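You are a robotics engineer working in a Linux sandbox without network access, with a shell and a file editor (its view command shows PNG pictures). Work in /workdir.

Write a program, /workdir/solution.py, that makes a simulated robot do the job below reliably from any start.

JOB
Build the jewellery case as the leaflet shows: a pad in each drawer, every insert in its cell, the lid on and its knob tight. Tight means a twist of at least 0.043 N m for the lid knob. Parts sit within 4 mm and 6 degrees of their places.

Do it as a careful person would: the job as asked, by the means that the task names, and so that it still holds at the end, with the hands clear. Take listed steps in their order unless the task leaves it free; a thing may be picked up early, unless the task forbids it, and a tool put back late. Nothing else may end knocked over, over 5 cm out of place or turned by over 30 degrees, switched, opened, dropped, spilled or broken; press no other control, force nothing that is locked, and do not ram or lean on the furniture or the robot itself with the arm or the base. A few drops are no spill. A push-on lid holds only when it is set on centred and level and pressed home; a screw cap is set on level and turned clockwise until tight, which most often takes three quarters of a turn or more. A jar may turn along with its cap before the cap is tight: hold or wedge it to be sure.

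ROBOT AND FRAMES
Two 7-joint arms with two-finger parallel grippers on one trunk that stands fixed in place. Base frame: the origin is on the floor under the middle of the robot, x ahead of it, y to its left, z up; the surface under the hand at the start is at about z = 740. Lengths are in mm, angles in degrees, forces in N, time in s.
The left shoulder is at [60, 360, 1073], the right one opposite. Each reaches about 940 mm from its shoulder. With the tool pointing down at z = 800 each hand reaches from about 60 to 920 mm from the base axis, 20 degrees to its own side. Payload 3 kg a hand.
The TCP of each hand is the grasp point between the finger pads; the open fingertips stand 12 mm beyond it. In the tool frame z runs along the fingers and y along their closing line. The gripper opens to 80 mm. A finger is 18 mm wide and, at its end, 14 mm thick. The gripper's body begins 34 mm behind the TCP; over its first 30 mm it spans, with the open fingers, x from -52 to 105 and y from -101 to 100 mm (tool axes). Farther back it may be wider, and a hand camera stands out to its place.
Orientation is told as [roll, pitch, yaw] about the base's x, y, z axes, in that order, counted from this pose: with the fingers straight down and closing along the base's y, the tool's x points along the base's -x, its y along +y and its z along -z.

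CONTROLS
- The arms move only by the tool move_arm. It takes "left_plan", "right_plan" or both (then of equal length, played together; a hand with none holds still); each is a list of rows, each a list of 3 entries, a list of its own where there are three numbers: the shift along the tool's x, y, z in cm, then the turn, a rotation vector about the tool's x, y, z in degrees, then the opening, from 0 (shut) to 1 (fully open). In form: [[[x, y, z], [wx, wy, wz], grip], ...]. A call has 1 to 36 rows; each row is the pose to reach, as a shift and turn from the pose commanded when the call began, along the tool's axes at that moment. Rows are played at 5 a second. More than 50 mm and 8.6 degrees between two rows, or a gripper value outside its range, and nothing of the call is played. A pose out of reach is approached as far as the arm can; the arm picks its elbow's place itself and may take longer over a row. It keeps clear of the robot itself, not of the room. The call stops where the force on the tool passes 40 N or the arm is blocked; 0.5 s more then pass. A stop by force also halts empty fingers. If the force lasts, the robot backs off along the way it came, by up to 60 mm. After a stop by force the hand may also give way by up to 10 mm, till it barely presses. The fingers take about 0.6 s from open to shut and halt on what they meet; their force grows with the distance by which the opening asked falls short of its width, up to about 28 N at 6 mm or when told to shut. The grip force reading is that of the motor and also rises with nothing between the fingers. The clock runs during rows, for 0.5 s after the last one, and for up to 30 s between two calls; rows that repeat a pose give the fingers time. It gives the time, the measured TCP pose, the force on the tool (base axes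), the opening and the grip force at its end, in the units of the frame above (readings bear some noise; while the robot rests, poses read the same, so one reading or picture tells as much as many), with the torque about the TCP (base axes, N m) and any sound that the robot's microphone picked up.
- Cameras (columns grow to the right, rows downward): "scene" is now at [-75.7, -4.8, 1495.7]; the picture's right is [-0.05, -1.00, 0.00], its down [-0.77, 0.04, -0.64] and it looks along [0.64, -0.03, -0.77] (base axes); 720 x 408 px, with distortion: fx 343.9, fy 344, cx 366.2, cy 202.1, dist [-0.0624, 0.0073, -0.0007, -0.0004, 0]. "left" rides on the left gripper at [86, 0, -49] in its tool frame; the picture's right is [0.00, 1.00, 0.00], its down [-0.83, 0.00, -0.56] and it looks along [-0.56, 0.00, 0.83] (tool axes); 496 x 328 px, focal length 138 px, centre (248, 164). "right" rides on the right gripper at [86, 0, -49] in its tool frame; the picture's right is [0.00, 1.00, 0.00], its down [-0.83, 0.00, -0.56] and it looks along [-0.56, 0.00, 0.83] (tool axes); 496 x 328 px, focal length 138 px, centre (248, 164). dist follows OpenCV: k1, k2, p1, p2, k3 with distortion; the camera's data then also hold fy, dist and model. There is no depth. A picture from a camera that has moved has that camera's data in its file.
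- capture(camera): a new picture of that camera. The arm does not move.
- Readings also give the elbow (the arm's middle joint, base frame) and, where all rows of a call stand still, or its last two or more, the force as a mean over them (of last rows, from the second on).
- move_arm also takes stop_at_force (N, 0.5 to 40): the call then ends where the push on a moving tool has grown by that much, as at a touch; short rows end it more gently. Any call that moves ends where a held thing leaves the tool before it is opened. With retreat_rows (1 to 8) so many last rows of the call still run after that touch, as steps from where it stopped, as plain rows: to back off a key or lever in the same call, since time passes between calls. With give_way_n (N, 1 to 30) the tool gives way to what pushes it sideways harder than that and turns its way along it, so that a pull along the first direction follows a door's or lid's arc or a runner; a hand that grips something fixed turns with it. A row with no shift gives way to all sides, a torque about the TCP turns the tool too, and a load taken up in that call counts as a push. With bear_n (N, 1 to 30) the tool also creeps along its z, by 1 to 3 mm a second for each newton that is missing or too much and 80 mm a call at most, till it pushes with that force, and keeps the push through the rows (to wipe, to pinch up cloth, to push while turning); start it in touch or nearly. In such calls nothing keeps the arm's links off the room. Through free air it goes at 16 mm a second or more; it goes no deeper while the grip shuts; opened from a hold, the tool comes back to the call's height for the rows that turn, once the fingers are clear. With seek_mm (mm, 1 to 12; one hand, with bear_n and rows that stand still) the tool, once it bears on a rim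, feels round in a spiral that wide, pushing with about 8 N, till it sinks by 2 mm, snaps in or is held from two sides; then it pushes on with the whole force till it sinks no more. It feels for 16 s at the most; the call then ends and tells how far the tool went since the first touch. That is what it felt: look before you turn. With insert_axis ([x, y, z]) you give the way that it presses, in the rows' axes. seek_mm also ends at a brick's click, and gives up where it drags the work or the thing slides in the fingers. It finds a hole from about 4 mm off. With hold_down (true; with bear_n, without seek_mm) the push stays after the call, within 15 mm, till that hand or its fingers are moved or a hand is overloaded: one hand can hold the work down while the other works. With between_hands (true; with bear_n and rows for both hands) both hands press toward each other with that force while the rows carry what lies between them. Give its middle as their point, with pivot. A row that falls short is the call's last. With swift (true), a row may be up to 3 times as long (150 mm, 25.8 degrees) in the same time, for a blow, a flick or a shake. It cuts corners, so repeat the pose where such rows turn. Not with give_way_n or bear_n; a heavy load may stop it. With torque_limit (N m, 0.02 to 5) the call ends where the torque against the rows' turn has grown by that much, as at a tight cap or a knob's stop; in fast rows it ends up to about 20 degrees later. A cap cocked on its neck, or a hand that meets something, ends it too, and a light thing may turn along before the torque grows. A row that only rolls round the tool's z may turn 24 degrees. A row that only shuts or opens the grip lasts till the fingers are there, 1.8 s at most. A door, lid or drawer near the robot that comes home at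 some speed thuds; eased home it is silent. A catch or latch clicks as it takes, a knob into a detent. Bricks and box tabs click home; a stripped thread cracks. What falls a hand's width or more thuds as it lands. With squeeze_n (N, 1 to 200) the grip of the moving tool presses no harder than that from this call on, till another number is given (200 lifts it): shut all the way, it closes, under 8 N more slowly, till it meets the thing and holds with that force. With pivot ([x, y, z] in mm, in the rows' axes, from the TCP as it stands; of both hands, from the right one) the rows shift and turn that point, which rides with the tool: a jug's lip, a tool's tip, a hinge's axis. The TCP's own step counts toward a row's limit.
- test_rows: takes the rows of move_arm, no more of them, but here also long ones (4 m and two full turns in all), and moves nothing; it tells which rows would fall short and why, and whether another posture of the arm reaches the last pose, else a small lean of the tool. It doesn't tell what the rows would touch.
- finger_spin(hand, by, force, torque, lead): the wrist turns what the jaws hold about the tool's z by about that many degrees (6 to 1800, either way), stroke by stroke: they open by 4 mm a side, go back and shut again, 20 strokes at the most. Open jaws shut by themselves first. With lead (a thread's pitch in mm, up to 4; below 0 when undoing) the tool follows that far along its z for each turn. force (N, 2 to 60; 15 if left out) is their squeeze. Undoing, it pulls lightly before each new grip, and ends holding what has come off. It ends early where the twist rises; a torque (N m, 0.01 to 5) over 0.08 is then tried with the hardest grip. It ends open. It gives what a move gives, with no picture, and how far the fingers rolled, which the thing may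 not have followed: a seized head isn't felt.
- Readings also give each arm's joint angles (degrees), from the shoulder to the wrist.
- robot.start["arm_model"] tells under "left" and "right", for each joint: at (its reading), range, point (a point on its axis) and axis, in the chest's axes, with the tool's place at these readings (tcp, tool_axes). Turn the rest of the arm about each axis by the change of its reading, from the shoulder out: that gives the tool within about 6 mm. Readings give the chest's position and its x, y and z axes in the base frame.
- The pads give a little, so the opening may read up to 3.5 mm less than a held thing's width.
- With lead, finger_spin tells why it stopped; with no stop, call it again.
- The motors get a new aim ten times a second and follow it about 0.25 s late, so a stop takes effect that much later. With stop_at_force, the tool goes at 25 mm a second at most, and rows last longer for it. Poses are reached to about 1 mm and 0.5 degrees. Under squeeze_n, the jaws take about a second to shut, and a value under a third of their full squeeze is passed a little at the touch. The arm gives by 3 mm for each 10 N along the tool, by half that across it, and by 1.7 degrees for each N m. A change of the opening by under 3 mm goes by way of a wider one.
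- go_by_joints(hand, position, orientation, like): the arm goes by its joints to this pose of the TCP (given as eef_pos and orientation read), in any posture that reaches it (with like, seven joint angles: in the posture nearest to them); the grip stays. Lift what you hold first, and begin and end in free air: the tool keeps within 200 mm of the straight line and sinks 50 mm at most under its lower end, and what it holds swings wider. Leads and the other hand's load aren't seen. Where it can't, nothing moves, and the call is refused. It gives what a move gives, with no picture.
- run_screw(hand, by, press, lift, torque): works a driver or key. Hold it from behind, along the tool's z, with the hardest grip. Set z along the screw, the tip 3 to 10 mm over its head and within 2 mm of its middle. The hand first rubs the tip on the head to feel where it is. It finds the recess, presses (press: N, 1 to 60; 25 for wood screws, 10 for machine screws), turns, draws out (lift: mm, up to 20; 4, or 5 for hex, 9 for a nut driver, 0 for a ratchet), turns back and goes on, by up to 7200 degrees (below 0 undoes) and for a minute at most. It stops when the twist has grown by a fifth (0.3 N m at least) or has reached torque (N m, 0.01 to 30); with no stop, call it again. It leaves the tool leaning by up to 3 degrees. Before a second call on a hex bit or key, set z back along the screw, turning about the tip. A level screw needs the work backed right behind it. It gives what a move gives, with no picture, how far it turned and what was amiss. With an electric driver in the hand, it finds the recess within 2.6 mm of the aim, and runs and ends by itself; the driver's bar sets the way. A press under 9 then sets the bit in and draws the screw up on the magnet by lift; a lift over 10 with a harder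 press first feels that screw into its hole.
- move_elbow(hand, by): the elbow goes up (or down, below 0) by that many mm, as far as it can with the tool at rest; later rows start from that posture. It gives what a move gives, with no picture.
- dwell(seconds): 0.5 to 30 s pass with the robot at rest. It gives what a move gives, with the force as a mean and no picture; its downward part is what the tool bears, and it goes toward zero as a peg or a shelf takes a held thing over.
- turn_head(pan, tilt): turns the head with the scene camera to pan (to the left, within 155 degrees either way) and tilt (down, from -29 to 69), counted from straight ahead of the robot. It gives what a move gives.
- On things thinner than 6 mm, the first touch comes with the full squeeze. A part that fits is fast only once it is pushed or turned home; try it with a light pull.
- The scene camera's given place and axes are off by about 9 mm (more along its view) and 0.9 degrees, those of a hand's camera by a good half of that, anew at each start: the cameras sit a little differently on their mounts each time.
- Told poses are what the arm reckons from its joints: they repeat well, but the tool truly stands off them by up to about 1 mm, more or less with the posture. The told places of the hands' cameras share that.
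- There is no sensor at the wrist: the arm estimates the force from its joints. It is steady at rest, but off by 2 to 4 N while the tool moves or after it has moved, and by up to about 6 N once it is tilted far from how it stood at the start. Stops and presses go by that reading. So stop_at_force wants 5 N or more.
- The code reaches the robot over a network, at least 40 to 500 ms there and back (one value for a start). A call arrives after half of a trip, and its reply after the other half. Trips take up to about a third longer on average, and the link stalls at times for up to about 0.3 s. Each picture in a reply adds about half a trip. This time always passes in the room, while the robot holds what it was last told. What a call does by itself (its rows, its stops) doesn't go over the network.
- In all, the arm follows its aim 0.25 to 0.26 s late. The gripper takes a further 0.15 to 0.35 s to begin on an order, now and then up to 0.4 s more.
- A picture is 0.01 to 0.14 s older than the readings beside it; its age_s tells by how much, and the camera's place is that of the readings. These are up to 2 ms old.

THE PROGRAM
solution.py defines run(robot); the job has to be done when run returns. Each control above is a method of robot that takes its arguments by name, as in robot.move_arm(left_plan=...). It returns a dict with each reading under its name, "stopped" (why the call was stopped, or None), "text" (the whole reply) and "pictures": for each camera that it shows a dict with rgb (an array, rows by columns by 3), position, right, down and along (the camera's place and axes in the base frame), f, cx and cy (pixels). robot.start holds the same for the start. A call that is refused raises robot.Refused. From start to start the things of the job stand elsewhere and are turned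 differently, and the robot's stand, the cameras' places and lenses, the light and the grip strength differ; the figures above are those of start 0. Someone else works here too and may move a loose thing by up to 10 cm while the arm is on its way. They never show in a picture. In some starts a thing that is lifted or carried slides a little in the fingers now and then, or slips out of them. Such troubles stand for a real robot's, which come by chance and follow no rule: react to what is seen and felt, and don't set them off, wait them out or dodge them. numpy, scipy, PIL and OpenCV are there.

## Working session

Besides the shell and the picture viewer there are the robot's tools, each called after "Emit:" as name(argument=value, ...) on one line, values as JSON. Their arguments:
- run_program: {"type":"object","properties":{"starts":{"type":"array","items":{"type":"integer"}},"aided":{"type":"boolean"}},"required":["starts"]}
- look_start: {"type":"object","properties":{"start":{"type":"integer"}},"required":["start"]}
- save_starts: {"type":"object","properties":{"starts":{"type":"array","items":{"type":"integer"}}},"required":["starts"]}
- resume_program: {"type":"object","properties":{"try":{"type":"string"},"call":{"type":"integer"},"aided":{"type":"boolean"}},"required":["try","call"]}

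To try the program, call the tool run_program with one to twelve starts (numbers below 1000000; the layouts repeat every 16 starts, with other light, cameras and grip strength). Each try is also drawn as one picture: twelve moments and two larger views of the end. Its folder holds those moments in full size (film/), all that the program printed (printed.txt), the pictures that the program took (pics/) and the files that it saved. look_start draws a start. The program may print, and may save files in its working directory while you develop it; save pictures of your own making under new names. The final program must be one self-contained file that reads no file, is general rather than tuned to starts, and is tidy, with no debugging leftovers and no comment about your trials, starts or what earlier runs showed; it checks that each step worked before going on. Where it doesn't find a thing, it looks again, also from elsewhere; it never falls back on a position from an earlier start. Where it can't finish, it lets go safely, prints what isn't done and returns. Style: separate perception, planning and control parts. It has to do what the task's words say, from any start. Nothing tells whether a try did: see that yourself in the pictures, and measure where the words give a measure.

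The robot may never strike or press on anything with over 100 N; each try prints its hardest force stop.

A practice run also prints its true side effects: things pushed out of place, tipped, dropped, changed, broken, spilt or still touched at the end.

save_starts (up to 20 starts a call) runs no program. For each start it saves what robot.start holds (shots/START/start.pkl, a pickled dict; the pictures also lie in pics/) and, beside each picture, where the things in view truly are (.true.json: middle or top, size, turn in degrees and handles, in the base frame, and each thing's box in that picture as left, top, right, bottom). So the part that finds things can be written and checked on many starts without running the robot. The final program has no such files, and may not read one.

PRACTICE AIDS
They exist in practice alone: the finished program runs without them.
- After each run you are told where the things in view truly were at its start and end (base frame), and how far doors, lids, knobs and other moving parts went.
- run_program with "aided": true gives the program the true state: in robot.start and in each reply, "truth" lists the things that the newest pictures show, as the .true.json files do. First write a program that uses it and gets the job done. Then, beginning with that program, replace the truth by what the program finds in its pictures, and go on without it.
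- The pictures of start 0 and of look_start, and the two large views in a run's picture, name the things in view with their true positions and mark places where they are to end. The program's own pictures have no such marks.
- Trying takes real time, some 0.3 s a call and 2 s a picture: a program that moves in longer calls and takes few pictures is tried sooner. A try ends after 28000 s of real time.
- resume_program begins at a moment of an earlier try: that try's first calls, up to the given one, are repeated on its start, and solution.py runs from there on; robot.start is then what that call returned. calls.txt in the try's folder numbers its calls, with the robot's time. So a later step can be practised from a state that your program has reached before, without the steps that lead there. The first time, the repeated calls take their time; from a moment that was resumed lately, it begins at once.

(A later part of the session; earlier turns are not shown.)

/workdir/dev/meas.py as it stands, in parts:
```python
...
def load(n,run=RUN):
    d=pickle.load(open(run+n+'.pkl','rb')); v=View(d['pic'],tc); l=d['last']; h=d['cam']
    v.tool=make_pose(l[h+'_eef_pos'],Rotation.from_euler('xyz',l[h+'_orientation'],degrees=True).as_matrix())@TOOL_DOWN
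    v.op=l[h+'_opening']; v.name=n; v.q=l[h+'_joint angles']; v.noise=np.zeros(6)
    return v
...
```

```bash
cd /workdir; cat src/30_vision.py; cat dev/m0.py
```

```text
# ====================================================================================== perception


def soft(value, low, high):
    return np.clip((value - low) / (high - low), 0, 1)


def sample(image, points):
    """Bilinear samples of an image at an (n, m, 2) array of pixel positions."""
    points = points.astype(np.float32)
    return cv2.remap(image, points[..., 0], points[..., 1], cv2.INTER_LINEAR,
                     borderMode=cv2.BORDER_REPLICATE)


class View:
    """A picture with its camera, balanced so that the table is neutral and of brightness one."""

    def __init__(self, picture, table_colour=None):
        rgb = np.asarray(picture["rgb"])[..., :3]
        self.f = float(picture["f"])
        self.centre = np.array([picture["cx"], picture["cy"]], float) - 0.5
        if picture.get("dist") is not None:
            lens = np.array([[self.f, 0, self.centre[0]], [0, picture.get("fy", self.f), self.centre[1]], [0, 0, 1]])
            plain = np.array([[self.f, 0, self.centre[0]], [0, self.f, self.centre[1]], [0, 0, 1]])
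            rgb = cv2.undistort(rgb, lens, np.asarray(picture["dist"], float), None, plain)
        axes = np.array([picture["right"], picture["down"], picture["along"]], float).T
        self.told = make_pose(picture["position"], Rotation.from_matrix(axes).as_matrix())
        self.pose = self.told
        self.height, self.width = rgb.shape[:2]
        self.hand = []
        self.table_colour = self._table_colour(rgb.astype(np.float32), table_colour)
        self.image = (rgb / self.table_colour).astype(np.float32)
        smooth = cv2.GaussianBlur(self.image, (0, 0), 0.6)
        self.gradients = [cv2.Scharr(smooth, cv2.CV_32F, *d, scale=1 / 32) for d in ((1, 0), (0, 1))]
        red, green, blue = np.moveaxis(smooth, 2, 0)
        self.brightness = smooth.mean(axis=2)
        redness = (red - green) / (red + green + 0.08)
        warmth = (green - blue) / (green + blue + 0.08)
        self.colours = {
            "red": soft(redness, 0.10, 0.24) * soft(-warmth, -0.08, -0.02),
            "wood": soft((red - blue) / (red + blue + 0.08), 0.10, 0.20) * soft(warmth, 0.02, 0.07),
            "blue": soft((blue - red) / (blue + red + 0.08), 0.18, 0.32),
            "dark": soft(-smooth.max(axis=2), -0.45, -0.28) * soft(-np.abs(redness), -0.25, -0.13)
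            * soft((red - blue) / (blue + red + 0.08), -0.3, -0.15),
        }

    def _table_colour(self, rgb, guess):
        """The most common light colour of the pixels that look at the table."""
        rows, columns = np.mgrid[0:int(self.height * 0.7):3, 0:self.width:3]
        pixels = rgb[rows, columns].reshape(-1, 3) + 1.0
        if guess is None:
            x, y, _ = self.on_plane(np.c_[columns.ravel(), rows.ravel()], TABLE_Z).T
            guess = np.median(pixels[(x > 450) & (x < 800) & (np.abs(y) < 350)], axis=0)
        ratio = np.log(pixels / guess)
        alike = (np.ptp(ratio, axis=1) < 0.1) & (np.abs(ratio[:, 1]) < 0.6)
        return np.median(pixels[alike], axis=0) if alike.sum() > 200 else guess

    def project(self, points):
        local = apply(inverse(self.pose), points)
        return local[..., :2] / np.maximum(local[..., 2:], 1.0) * self.f + self.centre

    def depth(self, points):
        return apply(inverse(self.pose), points)[..., 2]

    def rays(self, pixels):
        flat = (np.asarray(pixels, float) - self.centre) / self.f
        return np.concatenate([flat, np.ones_like(flat[..., :1])], axis=-1) @ self.pose[:3, :3].T

    def on_plane(self, pixels, z):
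        rays = self.rays(pixels)
        return self.pose[:3, 3] + rays * (z - self.pose[2, 3]) / np.minimum(rays[..., 2:], -1e-3)

    def holds(self, pixels, margin=0.0):
        return ((pixels >= margin) & (pixels <= np.array([self.width, self.height]) - 1 - margin)).all(axis=-1)

    def first_hits(self, pixels, things):
        """Depth and colour of the nearest modelled solid at each pixel."""
        rays = self.rays(pixels)
        nearest, colour = np.full(len(pixels), np.inf), np.full(len(pixels), "table", dtype="U6")
        for thing in things:
            to_thing = inverse(thing.pose)
            origin, local_rays = apply(to_thing, self.pose[:3, 3]), rays @ to_thing[:3, :3].T
            for solid in thing.shape.solids:
                corners = apply(thing.pose, solid.vertices)
                depth, outline = self.depth(corners), self.project(corners)
                if depth.max() < 5:
                    continue
                near = np.arange(len(pixels))
                if depth.min() > 5:
                    near = near[((pixels >= outline.min(axis=0)) & (pixels <= outline.max(axis=0))).all(axis=1)]
                if len(near):
                    found = solid.depths(origin, local_rays[near])
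                    closer = found < nearest[near]
                    nearest[near[closer]], colour[near[closer]] = found[closer], solid.colour
        return nearest, colour


class Edges:
    """Points on the visible outlines of a thing's model, and where the picture shows them."""

    def __init__(self, view, thing, others=(), spacing=3.0):
        self.view, self.thing = view, thing
        found = [self._outline(index, solid, spacing) for index, solid in enumerate(thing.shape.solids)]
        found = [part for part in found if part is not None] or [np.zeros((0, 9))]
        table = np.concatenate(found)
        pixels = view.project(apply(thing.pose, table[:, :3]))
        inside = view.holds(pixels, 4)
        table, pixels = table[inside], pixels[inside]
        scene = [thing] + [other for other in list(others) + view.hand if other is not thing]
        steps = np.array([-0.05, 0.05, -1.8, 1.8])[:, None, None]
        depths, colours = view.first_hits((pixels + steps * table[:, 3:5]).reshape(-1, 2), scene)
        depths, colours = depths.reshape(4, -1), colours.reshape(4, -1)
        own_depth = view.depth(apply(thing.pose, table[:, :3]))
        own_colour = np.array([solid.colour for solid in thing.shape.solids])[table[:, 5].astype(int)]
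        keep = ((depths[0] > own_depth - 1.0) & (colours[0] == own_colour) & (colours[1] != own_colour)
                & (depths[1] > own_depth - 1.0) & (colours != "hand").all(axis=0)
                & (colours[2] == colours[0]) & (colours[3] == colours[1]))
        self.points, self.normals, self.source = table[keep, :3], table[keep, 3:5], table[keep, 5:]
        self.inner, self.outer = colours[0][keep], colours[1][keep]
        self.seen, self.weights = pixels[keep], np.zeros(keep.sum())

    def _outline(self, index, solid, spacing):
        """Rows of: point in the thing's frame, outward normal in the picture, solid, two vertices, share."""
        view = self.view
        corners = apply(self.thing.pose, solid.vertices)
        depth = view.depth(corners)
        if depth.min() < 5 or solid.colour == "hand":
            return None
        flat = view.project(corners)
        first = cv2.convexHull(flat.astype(np.float32), returnPoints=False).ravel()
        second = np.roll(first, -1)
        along = flat[second] - flat[first]
        length = np.linalg.norm(along, axis=1) + 1e-9
        ends = np.cumsum(length)
        marks = np.arange(spacing / 2, min(ends[-1], 4000), spacing)
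        side = np.searchsorted(ends, marks)
        along = along / length[:, None]
        to_end = ends[side] - marks
        sharp = (along * np.roll(along, -1, axis=0)).sum(axis=1) < 0.8
        clear = ~((sharp[side] & (to_end < 1.2)) | (np.roll(sharp, 1)[side] & (length[side] - to_end < 1.2)))
        side, share = side[clear], 1 - to_end[clear] / length[side[clear]]
        a, b = first[side], second[side]
        share = share * depth[a] / (share * depth[a] + (1 - share) * depth[b])
        points = solid.vertices[a] + share[:, None] * (solid.vertices[b] - solid.vertices[a])
        return np.c_[points, along[side, 1], -along[side, 0], np.full(len(a), index), a, b, share]

    def search(self, reach):
        """Looks across each outline point for the nearest edge that has the right colours."""
        view, normals = self.view, self.normals
        if not len(normals):
            return self
        pixels = view.project(apply(self.thing.pose, self.points))
        offsets = np.arange(-np.ceil(reach) - 2, np.ceil(reach) + 2.1, 0.5)
        line = pixels[:, None] + offsets[None, :, None] * normals[:, None]
        sideways = np.c_[-normals[:, 1], normals[:, 0]][:, None]
        slope = sum(sample(view.gradients[k], line + t * sideways) * normals[:, k, None, None]
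                    for k in (0, 1) for t in (-0.8, 0.8)) / 2
        strength = np.linalg.norm(slope, axis=2)
        agreement = np.zeros_like(strength)
        for name, colour in view.colours.items():
            profile = sample(colour, line)
            drop = np.roll(profile, 3, axis=1) - np.roll(profile, -4, axis=1)
            rise = np.roll(profile, -3, axis=1) - np.roll(profile, 4, axis=1)
            agreement = np.maximum(agreement, np.where((self.inner == name)[:, None], drop, 0))
            agreement = np.maximum(agreement, np.where((self.outer == name)[:, None], rise, 0))
        plain = ~np.isin(self.inner, list(view.colours)) & ~np.isin(self.outer, list(view.colours))
        agreement[plain] = np.where(self.inner[plain, None] == "pillow", 0.6 + 0.4 * (slope[plain].sum(axis=2) < 0), 0.3)
        peak = (strength >= np.roll(strength, 1, axis=1)) & (strength > np.roll(strength, -1, axis=1))
        usable = peak & (np.abs(offsets) <= reach) & view.holds(line, 1.5)
        quality = usable * soft(agreement, 0.15, 0.6) * soft(strength, 0.015, 0.12)
        best = (quality * np.exp(-0.5 * (offsets / reach) ** 2)).argmax(axis=1).clip(2, len(offsets) - 3)
        rows = np.arange(len(best))
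        near = np.stack([strength[rows, best + k] for k in range(-2, 3)], axis=1)
        curve = near @ np.array([2, -1, -2, -1, 2]) / 7
        fine = np.clip(-(near @ np.arange(-2, 3) / 10) / np.minimum(curve, -1e-6), -1, 1) * 0.5
        self.seen = pixels + (offsets[best] + fine)[:, None] * normals
        self.weights = quality[rows, best]
        return self

    def residuals(self):
        """Distances in pixels from the model's outline to the edges found."""
        return ((self.seen - self.view.project(apply(self.thing.pose, self.points))) * self.normals).sum(axis=1)

    def jacobians(self):
        """How the outline moves with the thing and with the camera, each in its own frame."""
        to_camera = inverse(self.view.pose) @ self.thing.pose
        local = apply(to_camera, self.points)
        rate = np.c_[self.normals, -(self.normals * local[:, :2]).sum(axis=1) / local[:, 2]]
        rate *= self.view.f / local[:, 2:]
        own = rate @ to_camera[:3, :3]
        return (np.c_[own, np.radians(np.cross(self.points, own))],
                -np.c_[rate, np.radians(np.cross(local, rate))])

    def support(self, tolerance=0.9):
        """The share of the outline points that have an edge close by."""
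        return float(((np.abs(self.residuals()) < tolerance) & (self.weights > 0.1)).mean()) if len(self.points) else 0.0


def robust_weights(edges, scale):
    return edges.weights / (1 + (edges.residuals() / scale) ** 2) ** 2


def fit_pose(thing, views, freedom, others=(), reaches=(6, 4, 2.5, 1.5)):
    """Moves a thing's pose till its outline lies on the edges in the views.

    freedom gives the spread allowed in each of its six coordinates. Returns the share of the
    outline that the pictures confirm."""
    start, prior = thing.pose.copy(), 1 / np.maximum(freedom, 1e-3) ** 2
    for reach in reaches:
        sets = [Edges(view, thing, others).search(reach) for view in views]
        for scale in (reach, reach / 2, reach / 3):
            normal, pull = np.diag(prior), -prior * to_vector(inverse(start) @ thing.pose)
            for edges in sets:
                rate, weights = edges.jacobians()[0], robust_weights(edges, scale)
                normal = normal + (rate.T * weights) @ rate
                pull = pull + (rate.T * weights) @ edges.residuals()
            thing.pose = thing.pose @ from_vector(np.linalg.solve(normal, pull))
    count = sum(len(edges.points) for edges in sets)
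    return sum(edges.support() * len(edges.points) for edges in sets) / count if count >= 8 else 0.0

# parametric models for measuring
TABLE_Z=740.0
class Shape:
    def __init__(s,name,solids): s.name=name; s.solids=solids
class Thing:
    def __init__(s,shape,pose): s.shape=shape; s.pose=pose
CAMERA_MOUNT=make_pose((86,0,-49),np.array([[0,1,0],[-0.8268,0,-0.5625],[-0.5625,0,0.8268]]).T)
CAMERA_MOUNT[:3,:3]=Rotation.from_matrix(CAMERA_MOUNT[:3,:3]).as_matrix()
def hand_shape(op):
    s=[]
    for k in(-1,1):
        o=op/2
        s.append(Solid([(x*a,k*(o+y),z) for x in(-1,1) for a,y,z in[(11,-2,15),(11,16,15),(13,-2,-10),(13,20,-10),(14,-2,-40),(14,30,-40)]],'hand'))
    s.append(box((-52,24),(-105,105),(-100,-31),'hand'))
    return Shape('hand',s)
def m_case(d):
    L,W,H,t,lt,lh,sw,sx,fl=[d[k] for k in 'L W H t lt lh sw sx fl'.split()]
    s=frame((L,W),(L-2*t,W-2*t),(0,H),'red')+[box(L-2*t,W-2*t,(0,fl),'cream')]
    ix,iy=L/2-t,W/2-t
    for k in(-1,1):
        for a,b in[(-ix,-sx-sw/2),(-sx+sw/2,sx-sw/2),(sx+sw/2,ix)]: s.append(box((a,b),sorted((k*iy,k*(iy-lt))),(fl,H-lh),'cream'))
        for a,b in[(-iy+lt,-sw/2),(sw/2,iy-lt)]: s.append(box(sorted((k*ix,k*(ix-lt))),(a,b),(fl,H-lh),'cream'))
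    return Shape('case',s)
def m_drawer(d):
    W,L,H,t,gh=[d[k] for k in 'W L H t gh'.split()]
    s=frame((W,L),(W-2*t,L-2*t),(0,H),'red')+[box(W-2*t,L-2*t,(0,2),'grey')]+frame((W-2*t,L-2*t),(W-2*t-.4,L-2*t-.4),(2,gh),'grey')
    k=turned_body([(d['kr'],d['k0']),(d['kr'],d['k1'])],'wood'); k=Solid(apply(shift(0,-L/2,d['kz'])@turn(x=90),k.vertices),'wood')
    n=turned_body([(d['nr'],0),(d['nr'],d['k0'])],'wood'); n=Solid(apply(shift(0,-L/2,d['kz'])@turn(x=90),n.vertices),'wood')
    return Shape('drawer',s+[k,n])
def m_block(col):
    return lambda d:Shape('b',[box(d['X'],d['Y'],(0,d['H']),col)])
def m_lid(d):
    s=frame((d['L'],d['W']),(d['L']-2*d['b'],d['W']-2*d['b']),(d['H']-d['t'],d['H']),'red')+frame((d['L'],d['W']),(d['L']-5,d['W']-5),(0,d['H']-d['t']),'red')
    s+=[turned_body([(d['cr'],d['cz']-.6),(d['cr'],d['cz'])],'wood'),turned_body([(d['sr'],d['cz']),(d['sr'],d['sz']-2),(0.7,d['sz'])],'wood')]
    return Shape('lid',s)
def m_knob(d):
    return Shape('knob',[turned_body([(d['nr'],0),(d['nr'],d['nz'])],'wood'),turned_body([(d['r']-1,d['nz']),(d['r'],d['nz']+1),(d['r'],d['H']-1),(d['r']-1,d['H'])],'wood')])
def m_roll(d):
    pr=[(k*d['Y']/2,0) for k in(-1,1)]+[(np.cos(a)*d['Y']/2,d['H']-d['r']+np.sin(a)*d['r']) for a in np.linspace(0,np.pi,11)]
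    return Shape('roll',[Solid([(x*d['X']/2,y,z) for x in(-1,1) for y,z in pr],'dark')])
def m_pillow(d):
    r=d['r'];V=[]
    for sx,sy,sz in itertools.product((-1,1),repeat=3):
        for e in np.linspace(0,np.pi/2,4):
            for a in np.linspace(0,np.pi/2,4):
                V.append((sx*(d['X']/2-r+r*np.cos(e)*np.cos(a)),sy*(d['Y']/2-r+r*np.cos(e)*np.sin(a)),d['H']/2+sz*(d['H']/2-r+r*np.sin(e))))
    return Shape('pillow',[Solid(V,'pillow')])
```

```bash
cd /workdir; cat dev/base.py dev/e3.py dev/vis.py dev/meas.py; cat tmp/mont.py tmp/crop.py
```

```text
import numpy as np, cv2, pickle, time
from scipy.spatial.transform import Rotation as Rot
R0=np.diag([-1.,1.,-1.])
def rpy2R(o): return Rot.from_euler('xyz',o,degrees=True).as_matrix()@R0
def R2rpy(R): return Rot.from_matrix(R@R0.T).as_euler('xyz',degrees=True)
def down(yaw,pitch=0,roll=0): return Rot.from_euler('z',yaw,degrees=True).as_matrix()@rpy2R([roll,pitch,0])
class Bot:
    def __init__(s,robot):
        s.r=robot; s.last=robot.start
        s.cmd={h:s.pose(h) for h in('left','right')}
        s.grip={h:min(1,s.last[h+'_opening']/79.9) for h in('left','right')}
        s.n=0
    def pose(s,h): return np.array(s.last[h+'_eef_pos'],float),rpy2R(s.last[h+'_orientation'])
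    def rows(s,h,pts,step=45,astep=8):
        p0,R0_=s.cmd[h]; out=[]; p,R=p0,R0_
        for (q,Q,g) in pts:
            q=np.array(q,float)
            rv=Rot.from_matrix(R.T@Q).as_rotvec()
            n=max(1,int(np.ceil(max(np.linalg.norm(q-p)/step,np.degrees(np.linalg.norm(rv))/astep))))
            for i in range(1,n+1):
                pi=p+(q-p)*i/n; Ri=R@Rot.from_rotvec(rv*i/n).as_matrix()
                out.append((pi,Ri,g))
            p,R=q,Q
        return out
    def move(s,h,p,R=None,g=None,step=45,astep=8,hold=0,**kw):
        if R is None: R=s.cmd[h][1]
        if g is None: g=s.grip[h]
        rows=s.rows(h,[(p,R,g)],step,astep); rows+= [rows[-1]]*hold
        while rows:
            ch,rows=rows[:36],rows[36:]
            p0,Q0=s.cmd[h]
            plan=[[(Q0.T@(pi-p0)/10).tolist(),np.degrees(Rot.from_matrix(Q0.T@Ri).as_rotvec()).tolist(),float(g)] for pi,Ri,g in ch]
            s.last=s.r.move_arm(**{h+'_plan':plan},**kw)
            s.cmd[h]=(ch[-1][0],ch[-1][1]); s.grip[h]=g
            if s.last['stopped']:
                print('STOP',s.last['stopped']); s.cmd[h]=s.pose(h); break
        pm,Rm=s.pose(h)
        if 'short' in s.last['text'] or np.linalg.norm(pm-np.array(p))>3:
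            print('SHORT',[l for l in s.last['text'].split('\n') if not l.startswith(('left_','right_','chest','head','t:'))]); s.cmd[h]=s.pose(h)
        print(h,'t',s.last['t'],'err',np.round(pm-np.array(p),1),np.round(np.degrees(Rot.from_matrix(Rm@R.T).as_rotvec()),2),'F',s.last[h+'_wrist_force'],'open',s.last[h+'_opening'],s.last[h+'_gripper_force'],'q',s.last[h+'_joint angles'],'pics',list(s.last.get('pictures',{})))
        return s.last
    def snap(s,cam,name):
        a=s.last; s.last=s.r.dwell(seconds=0.7)
        if cam!='scene': print('   settle',np.round(np.array(s.last[cam+'_eef_pos'])-a[cam+'_eef_pos'],1),s.last[cam+'_wrist_force'])
        r=s.r.capture(camera=cam)
        pic=r['pictures'][cam]
        d=dict(pic=pic,cam=cam,last={k:v for k,v in s.last.items() if k!='pictures'},cap={k:v for k,v in r.items() if k!='pictures'})
        pickle.dump(d,open(f'{name}.pkl','wb'))
        cv2.imwrite(f'my_{name}.png',pic['rgb'][:,:,::-1])
        return pic
CAMP=np.array([86,0,-49.]); CAMA=np.array([-0.562,0,0.827])
def view_pose(target,dist,yaw,elev):
    """camera looks at target from dist, azimuth yaw, looking down by elev"""
    R=down(yaw,pitch=-(55.8-elev))
    a=R@CAMA
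    return np.array(target)-a*dist-R@CAMP,R
def run(robot):
    b=Bot(robot)
    import io,contextlib
    with contextlib.redirect_stdout(io.StringIO()):
        for h,s in(('left',1),('right',-1)):
            b.move(h,[640,s*420,1030],down(0,20)); b.snap(h,h+'0')
        b.snap('scene','scene')
        for h,s in(('left',1),('right',-1)):
            b.move(h,[640,s*130,1030],down(0,20)); b.snap(h,h+'1')
            if h=='left': b.move(h,[500,s*450,1030],down(0,0))
        b.move('right',[600,-100,900],down(0,0),hold=5)
    h='right'
    p0,R=b.pose(h)
    for d in([0.3,0,0],[0,0.3,0],[0,0,-10],[-0.5,-0.5,0],[1,1,0]):
        r=robot.move_arm(right_plan=[[(R.T@np.array(d)/10).tolist(),[0,0,0],1]]*3)
        p=np.array(r['right_eef_pos']); print(d,(p-p0).round(1),r['right_orientation'],end=' | '); p0=p
    for a in(0.2,-0.3,1):
        r=robot.move_arm(right_plan=[[[0,0,0],[0,0,a],1]]*3); print(a,r['right_orientation'],end=' | ')
import pickle
np.set_printoptions(precision=2,suppress=True,linewidth=200)
def overlay(view,things,others=(),sc=3,crop=True,reach=2):
    im=np.clip(view.image*140,0,255).astype(np.uint8)[:,:,::-1]
    im=cv2.resize(im,None,fx=sc,fy=sc,interpolation=cv2.INTER_CUBIC); allp=[]
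    for t in things:
        e=Edges(view,t,[o for o in list(things)+list(others) if o is not t]).search(reach)
        p=view.project(apply(t.pose,e.points)); r=e.residuals(); allp.append(p)
        for q,rr,w in zip(p,r,e.weights):
            col=(0,255,0) if abs(rr)<0.5 and w>.1 else (0,255,255) if abs(rr)<0.9 and w>.1 else (255,0,255)
            cv2.circle(im,tuple(int(v) for v in np.round(((q+.5)*sc-.5)*16)),16,col,-1,cv2.LINE_AA,4)
    allp=np.concatenate(allp) if allp else np.zeros((0,2))
    if crop and len(allp):
        a=np.maximum(allp.min(0)-12,0).astype(int)*sc; b=(allp.max(0)+12).astype(int)*sc
        im=im[a[1]:b[1],a[0]:b[0]]
    return im
def sheet(ims,out,cols=3,w=600,h=420):
    M=np.zeros((h*((len(ims)+cols-1)//cols),w*cols,3),np.uint8)
    for k,i in enumerate(ims):
        s=min(w/i.shape[1],h/i.shape[0]); i=cv2.resize(i,(int(i.shape[1]*s),int(i.shape[0]*s)),interpolation=cv2.INTER_AREA if s<1 else cv2.INTER_CUBIC)
        M[k//cols*h:k//cols*h+i.shape[0],k%cols*w:k%cols*w+i.shape[1]]=i
    cv2.imwrite(out,M)
import sys,time
for f in('src/10_geometry.py','dev/m0.py','src/30_vision.py','dev/vis.py'): exec(open(f).read())
from scipy.optimize import least_squares
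RUN='runs/004_start1/'
tc=View(pickle.load(open('shots/1/start.pkl','rb'))['pictures']['left']).table_colour
def load(n,run=RUN):
    d=pickle.load(open(run+n+'.pkl','rb')); v=View(d['pic'],tc); l=d['last']; h=d['cam']
    v.tool=make_pose(l[h+'_eef_pos'],Rotation.from_euler('xyz',l[h+'_orientation'],degrees=True).as_matrix())@TOOL_DOWN
    v.op=l[h+'_opening']; v.name=n; v.q=l[h+'_joint angles']; v.noise=np.zeros(6)
    return v
def setmount(v,m,src='cam'):
    base=v.told if src=='cam' else make_pose((v.tool@CAMERA_MOUNT)[:3,3],v.told[:3,:3])
    v.pose=base@from_vector(m)@from_vector(v.noise)
    v.hand=[Thing(hand_shape(v.op),v.told@inverse(CAMERA_MOUNT))]
def bundle(objs,mount,src='cam',reaches=(8,5,3,2,1.5,1.5),fit_mount=True,vs=0.0,extra=False,mp=None):
    """objs: dict(build,dims,free,pose(x,y,z,yaw),views)"""
    views=list({id(v):v for o in objs for v in o['views']}.values())
    G=dict(z=objs[0].get('z',740.),f=0.,cx=0.,cy=0.,bias=0.)
    for reach in reaches:
        for v in views: setmount(v,mount,src)
        sets=[]
        for o in objs:
            o['thing']=Thing(o['build'](o['dims']),standing(o['pose'][0],o['pose'][1],G['z'],o['pose'][2]))
            for v in o['views']: sets.append((o,Edges(v,o['thing']).search(reach)))
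        def pack():
            x=list(mount)+[G['z'],G['f'],G['bias']]
            for o in objs: x+=list(o['pose'])+[o['dims'][k] for k in o['free']]
            if vs:
                for v in views: x+=list(v.noise)
            return np.array(x,float)
        def unpack(x):
            mount[:]=x[:6];G['z'],G['f'],G['bias']=x[6:9];i=9
            for o in objs:
                o['pose']=list(x[i:i+3]);i+=3
                for k in o['free']: o['dims'][k]=x[i];i+=1
                key=tuple(o['dims'].values())
                if o.get('key')!=key: o['thing'].shape=o['build'](o['dims']);o['key']=key
                o['thing'].pose=standing(o['pose'][0],o['pose'][1],G['z'],o['pose'][2])
                o['V']=np.concatenate([s.vertices for s in o['thing'].shape.solids]); o['off']=np.cumsum([0]+[len(s.vertices) for s in o['thing'].shape.solids])
            for v in views:
                if vs: v.noise=x[i:i+6];i+=6
                base=v.told if src=='cam' else make_pose((v.tool@CAMERA_MOUNT)[:3,3],v.told[:3,:3])
                v.pose=base@from_vector(mount)@from_vector(v.noise); v.f=138.2+G['f']
        x0=pack(); sig=np.full(len(x0),30.); sig[:6]=[5,5,5,.5,.5,.5] if fit_mount else 1e-3; sig[6]=mp or 3; sig[7]=1 if extra else 1e-4; sig[8]=1 if extra else 1e-4
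        ref=x0.copy(); ref[6]=740;ref[7:9]=0
        if fit_mount: ref[:6]=0
        if vs: n=6*len(views); ref[-n:]=0; sig[-n:]=np.tile([vs]*3+[vs*.1]*3,len(views))
        def res(x):
            unpack(x); r=[]
            for o,e in sets:
                s=e.source; k=o['off'][s[:,0].astype(int)]
                A=o['V'][k+s[:,1].astype(int)];B=o['V'][k+s[:,2].astype(int)]
                e.points=A+s[:,3:]*(B-A)
                sg=np.isin(e.inner,['red','dark','blue','wood'])*1.-np.isin(e.outer,['red','dark','blue','wood'])
                r.append(e.residuals()-G['bias']*sg)
            return np.concatenate(r)
        W=np.concatenate([e.weights for o,e in sets]); x=x0.copy()
        r=res(x); J=np.stack([(res(x+1e-3*np.eye(len(x))[i])-r)/1e-3 for i in range(len(x))],1)
        dx=np.zeros(len(x))
        for sc in(reach,reach/2,reach/3,reach/3):
            w=W/(1+((r+J@dx)/sc)**2)**2
            N=(J.T*w)@J+np.diag(1/sig**2)
            dx=np.linalg.solve(N,-(J.T*w)@r-(x-ref)/sig**2)
        r=res(x+dx)
    ok=(W>.1)&(np.abs(r)<1)
    print('mount',mount,{k:round(float(v),2) for k,v in G.items()},'rms',r[ok].std().round(3),'inl',ok.mean().round(2))
    for o in objs: print('  ',np.array(o['pose']),{k:round(float(o['dims'][k]),2) for k in o['free']})
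    for v in views: setmount(v,mount,src)
    return sets
def O(build,dims,free,pose,names): return dict(build=build,dims=dict(dims),free=free.split(),pose=list(pose),views=[VV(n) for n in names])
_c={}
def VV(n):
    if n not in _c: _c[n]=load(n)
    return _c[n]
CASE=dict(L=168,W=110,H=68.8,t=3,lt=3,lh=1.5,sw=3.2,sx=26.4,fl=38)
DRAWER=dict(W=50,L=106,H=29,t=2,gh=15,kr=6,k0=7,k1=11,kz=14.5,nr=2.5)
import sys
from PIL import Image
out,sc,cols=sys.argv[1],float(sys.argv[2]),int(sys.argv[3])
ims=[Image.open(f).convert('RGB') for f in sys.argv[4:]]
ims=[i.resize((int(i.width*sc),int(i.height*sc)),Image.BICUBIC) for i in ims]
w=max(i.width for i in ims);h=max(i.height for i in ims)
M=Image.new('RGB',(w*cols,h*((len(ims)+cols-1)//cols)))
for k,i in enumerate(ims): M.paste(i,((k%cols)*w,(k//cols)*h))
M.save(out)
import sys
from PIL import Image
out,cols=sys.argv[1],int(sys.argv[2]); W=1800//cols
ims=[]
for a in sys.argv[3:]:
    f,x,y,w,h=a.split(','); x,y,w,h=map(int,(x,y,w,h))
    ims.append(Image.open(f).convert('RGB').crop((x,y,x+w,y+h)).resize((W,int(W*h/w)),Image.BICUBIC))
h=max(i.height for i in ims)
M=Image.new('RGB',(W*cols,h*((len(ims)+cols-1)//cols)))
for k,i in enumerate(ims): M.paste(i,((k%cols)*W,(k//cols)*h))
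M.save(out)
```

```bash
cd /workdir; python tmp/mont.py tmp/a.png 0.9 4 runs/005_start{0,2,3,4}/my_{left0,left1,right1,right0}.png; python tmp/mont.py tmp/b.png 0.8 3 runs/005_start{0,2,3,4,5,6}/my_scene.png; ls start0 start0/pics runs/005_start0
```

```text
runs/005_start0:
calls.txt
film
film.png
left0.pkl
left1.pkl
my_left0.png
my_left1.png
my_right0.png
my_right1.png
my_scene.png
pics
printed.txt
right0.pkl
right1.pkl
scene.pkl
solution.py

start0:
pics

start0/pics:
000_left.json
000_left.png
000_right.json
000_right.png
000_scene.json
000_scene.png
```

View /workdir/tmp/a.png

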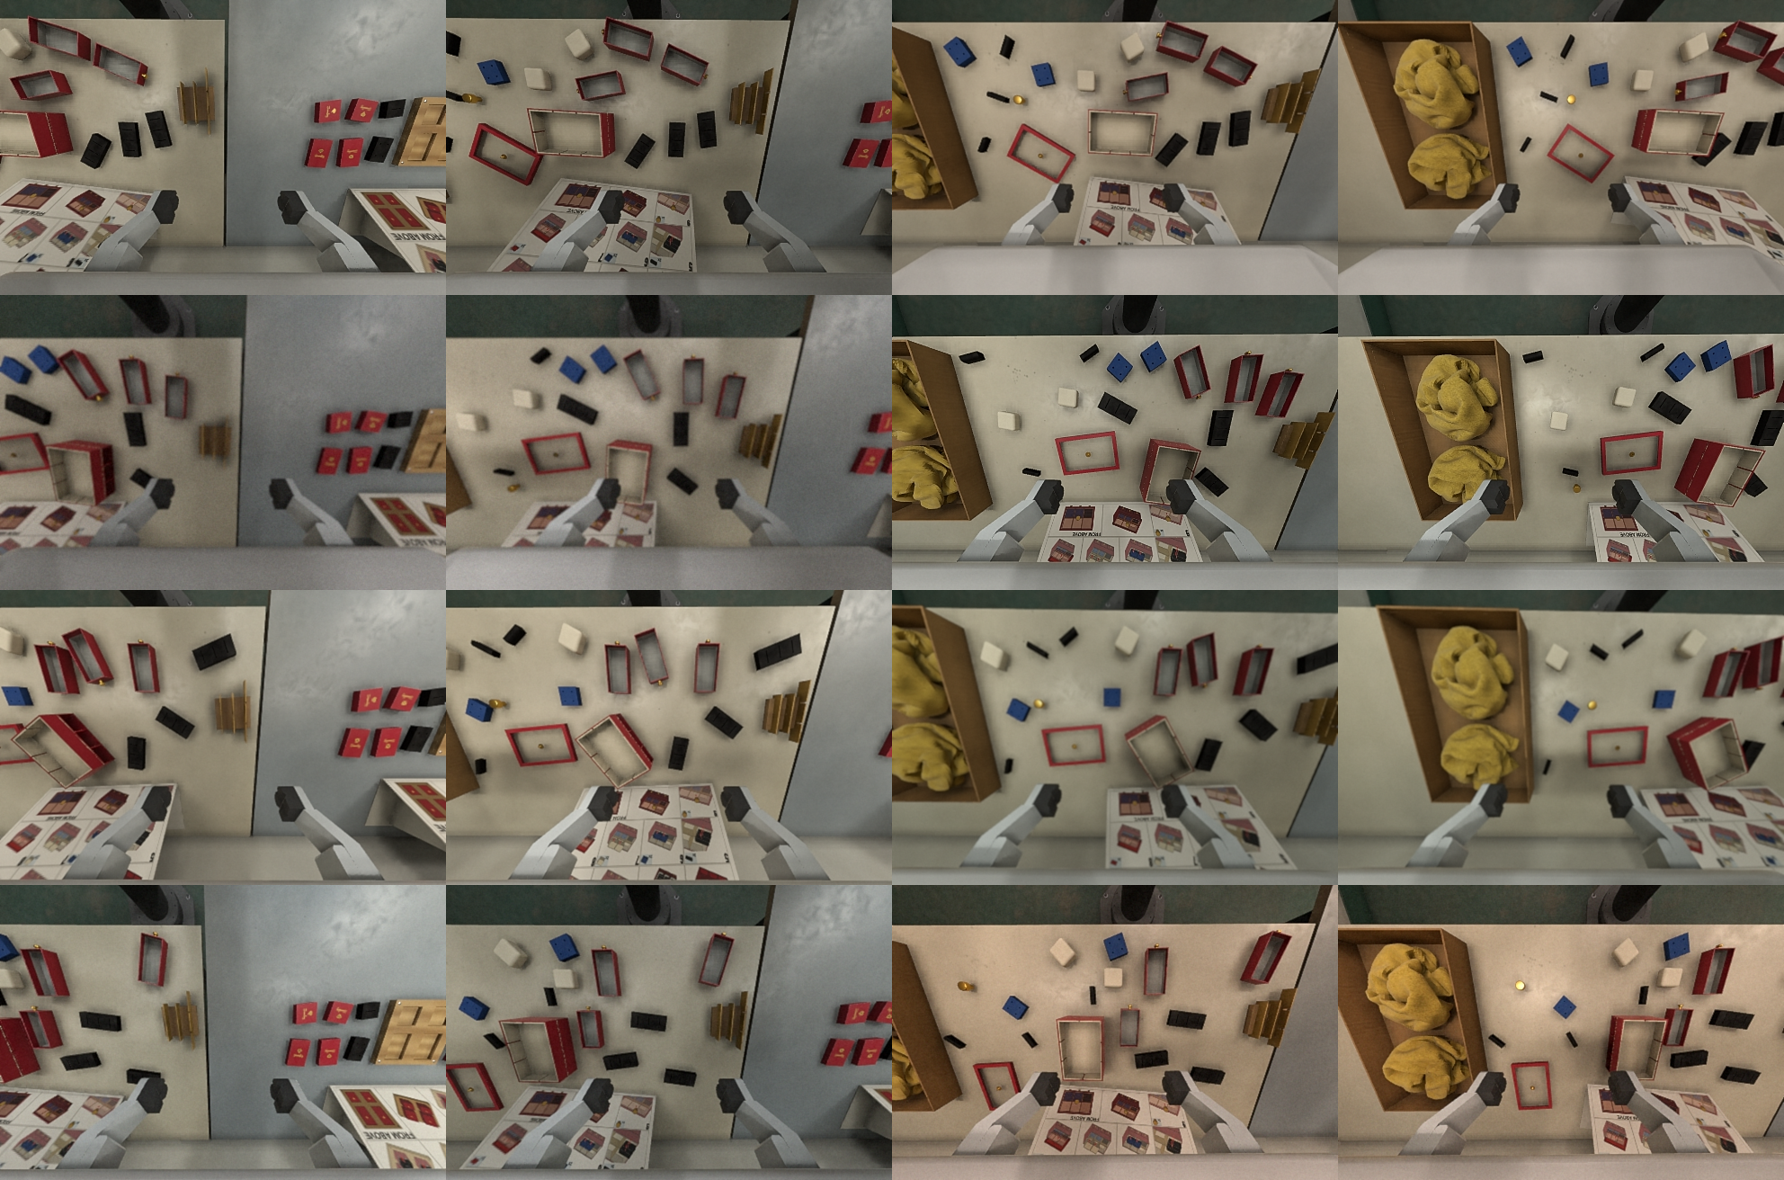

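View /workdir/tmp/b.png

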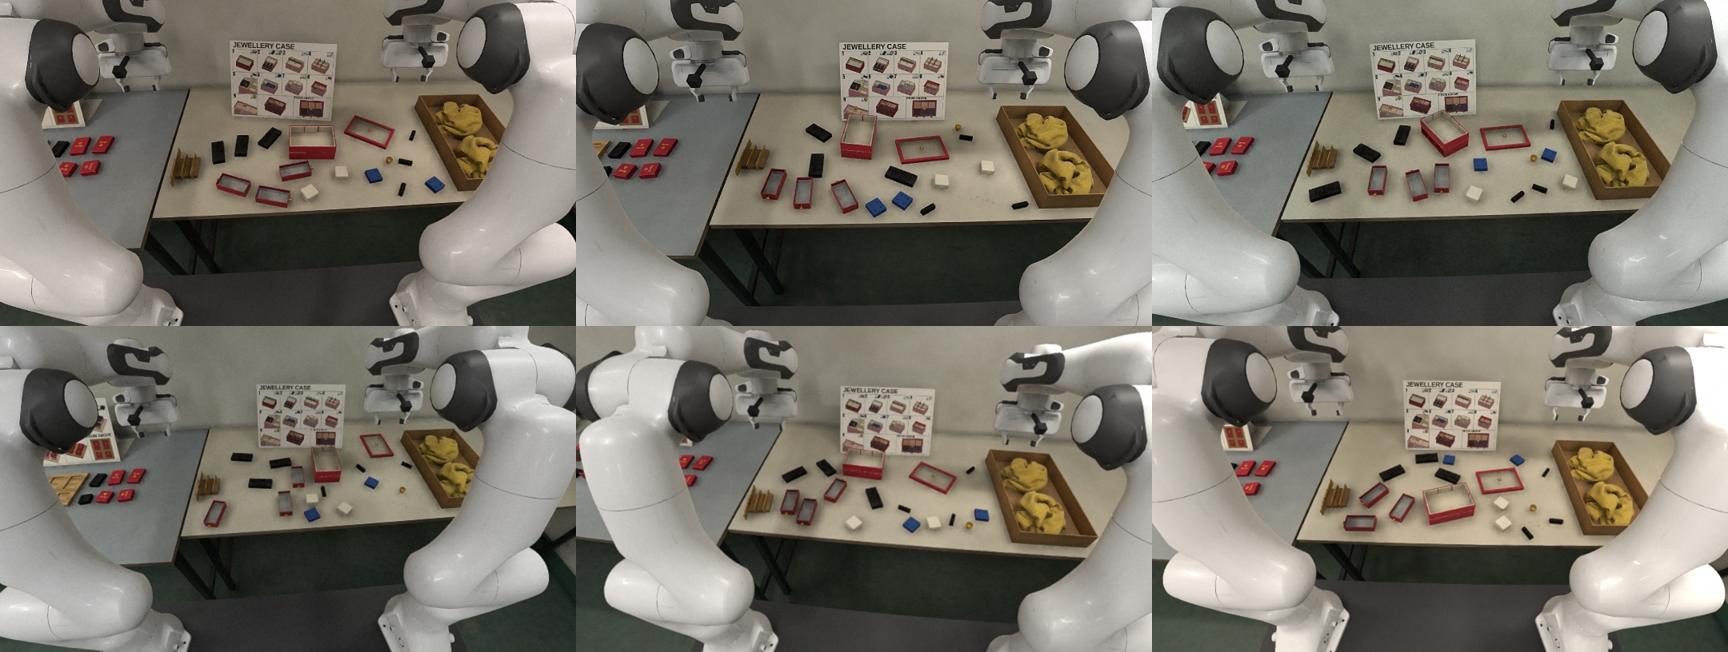

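```bash
cd /workdir; python tmp/mont.py tmp/a.png 0.9 4 runs/004_start1/my_case{0,1,2,3,4,5,6,7}.png runs/004_start1/my_{rack0,rack3,drawer0,fing6}.png; python - <<'E'
import json,glob
for s in range(16):
    d=json.load(open(glob.glob(f'shots/{s}/pics/*scene.true.json')[0]))
    if s==0: print(json.dumps(d)[:900])
E
```

```text
{"time_s": 0.0, "things": [{"name": "jewellery case", "centre": [618.0, -116.0, 774.0], "size": [168.0, 110.0, 69.0], "yaw": 87.0, "tilt": 0, "foot_top_z": [740.0, 809.0], "box": [361, 157, 421, 199]}, {"name": "small drawer", "centre": [503.0, -53.0, 755.0], "size": [50.0, 117.0, 29.0], "yaw": 10.0, "tilt": 0, "foot_top_z": [740.0, 769.0], "box": [348, 200, 391, 227]}, {"name": "drawer pad", "centre": [677.0, 41.0, 748.0], "size": [45.0, 101.0, 16.0], "yaw": -125.0, "tilt": 0, "foot_top_z": [740.0, 756.0], "box": [322, 159, 352, 187]}, {"name": "small drawer", "centre": [399.0, 26.0, 755.0], "size": [50.0, 117.0, 29.0], "yaw": -15.0, "tilt": 0, "foot_top_z": [740.0, 769.0], "box": [319, 232, 365, 260]}, {"name": "drawer pad", "centre": [642.0, 149.0, 748.0], "size": [45.0, 101.0, 16.0], "yaw": 88.0, "tilt": 0, "foot_top_z": [740.0, 756.0], "box": [293, 169, 312, 197]}, {"name": "small d
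```

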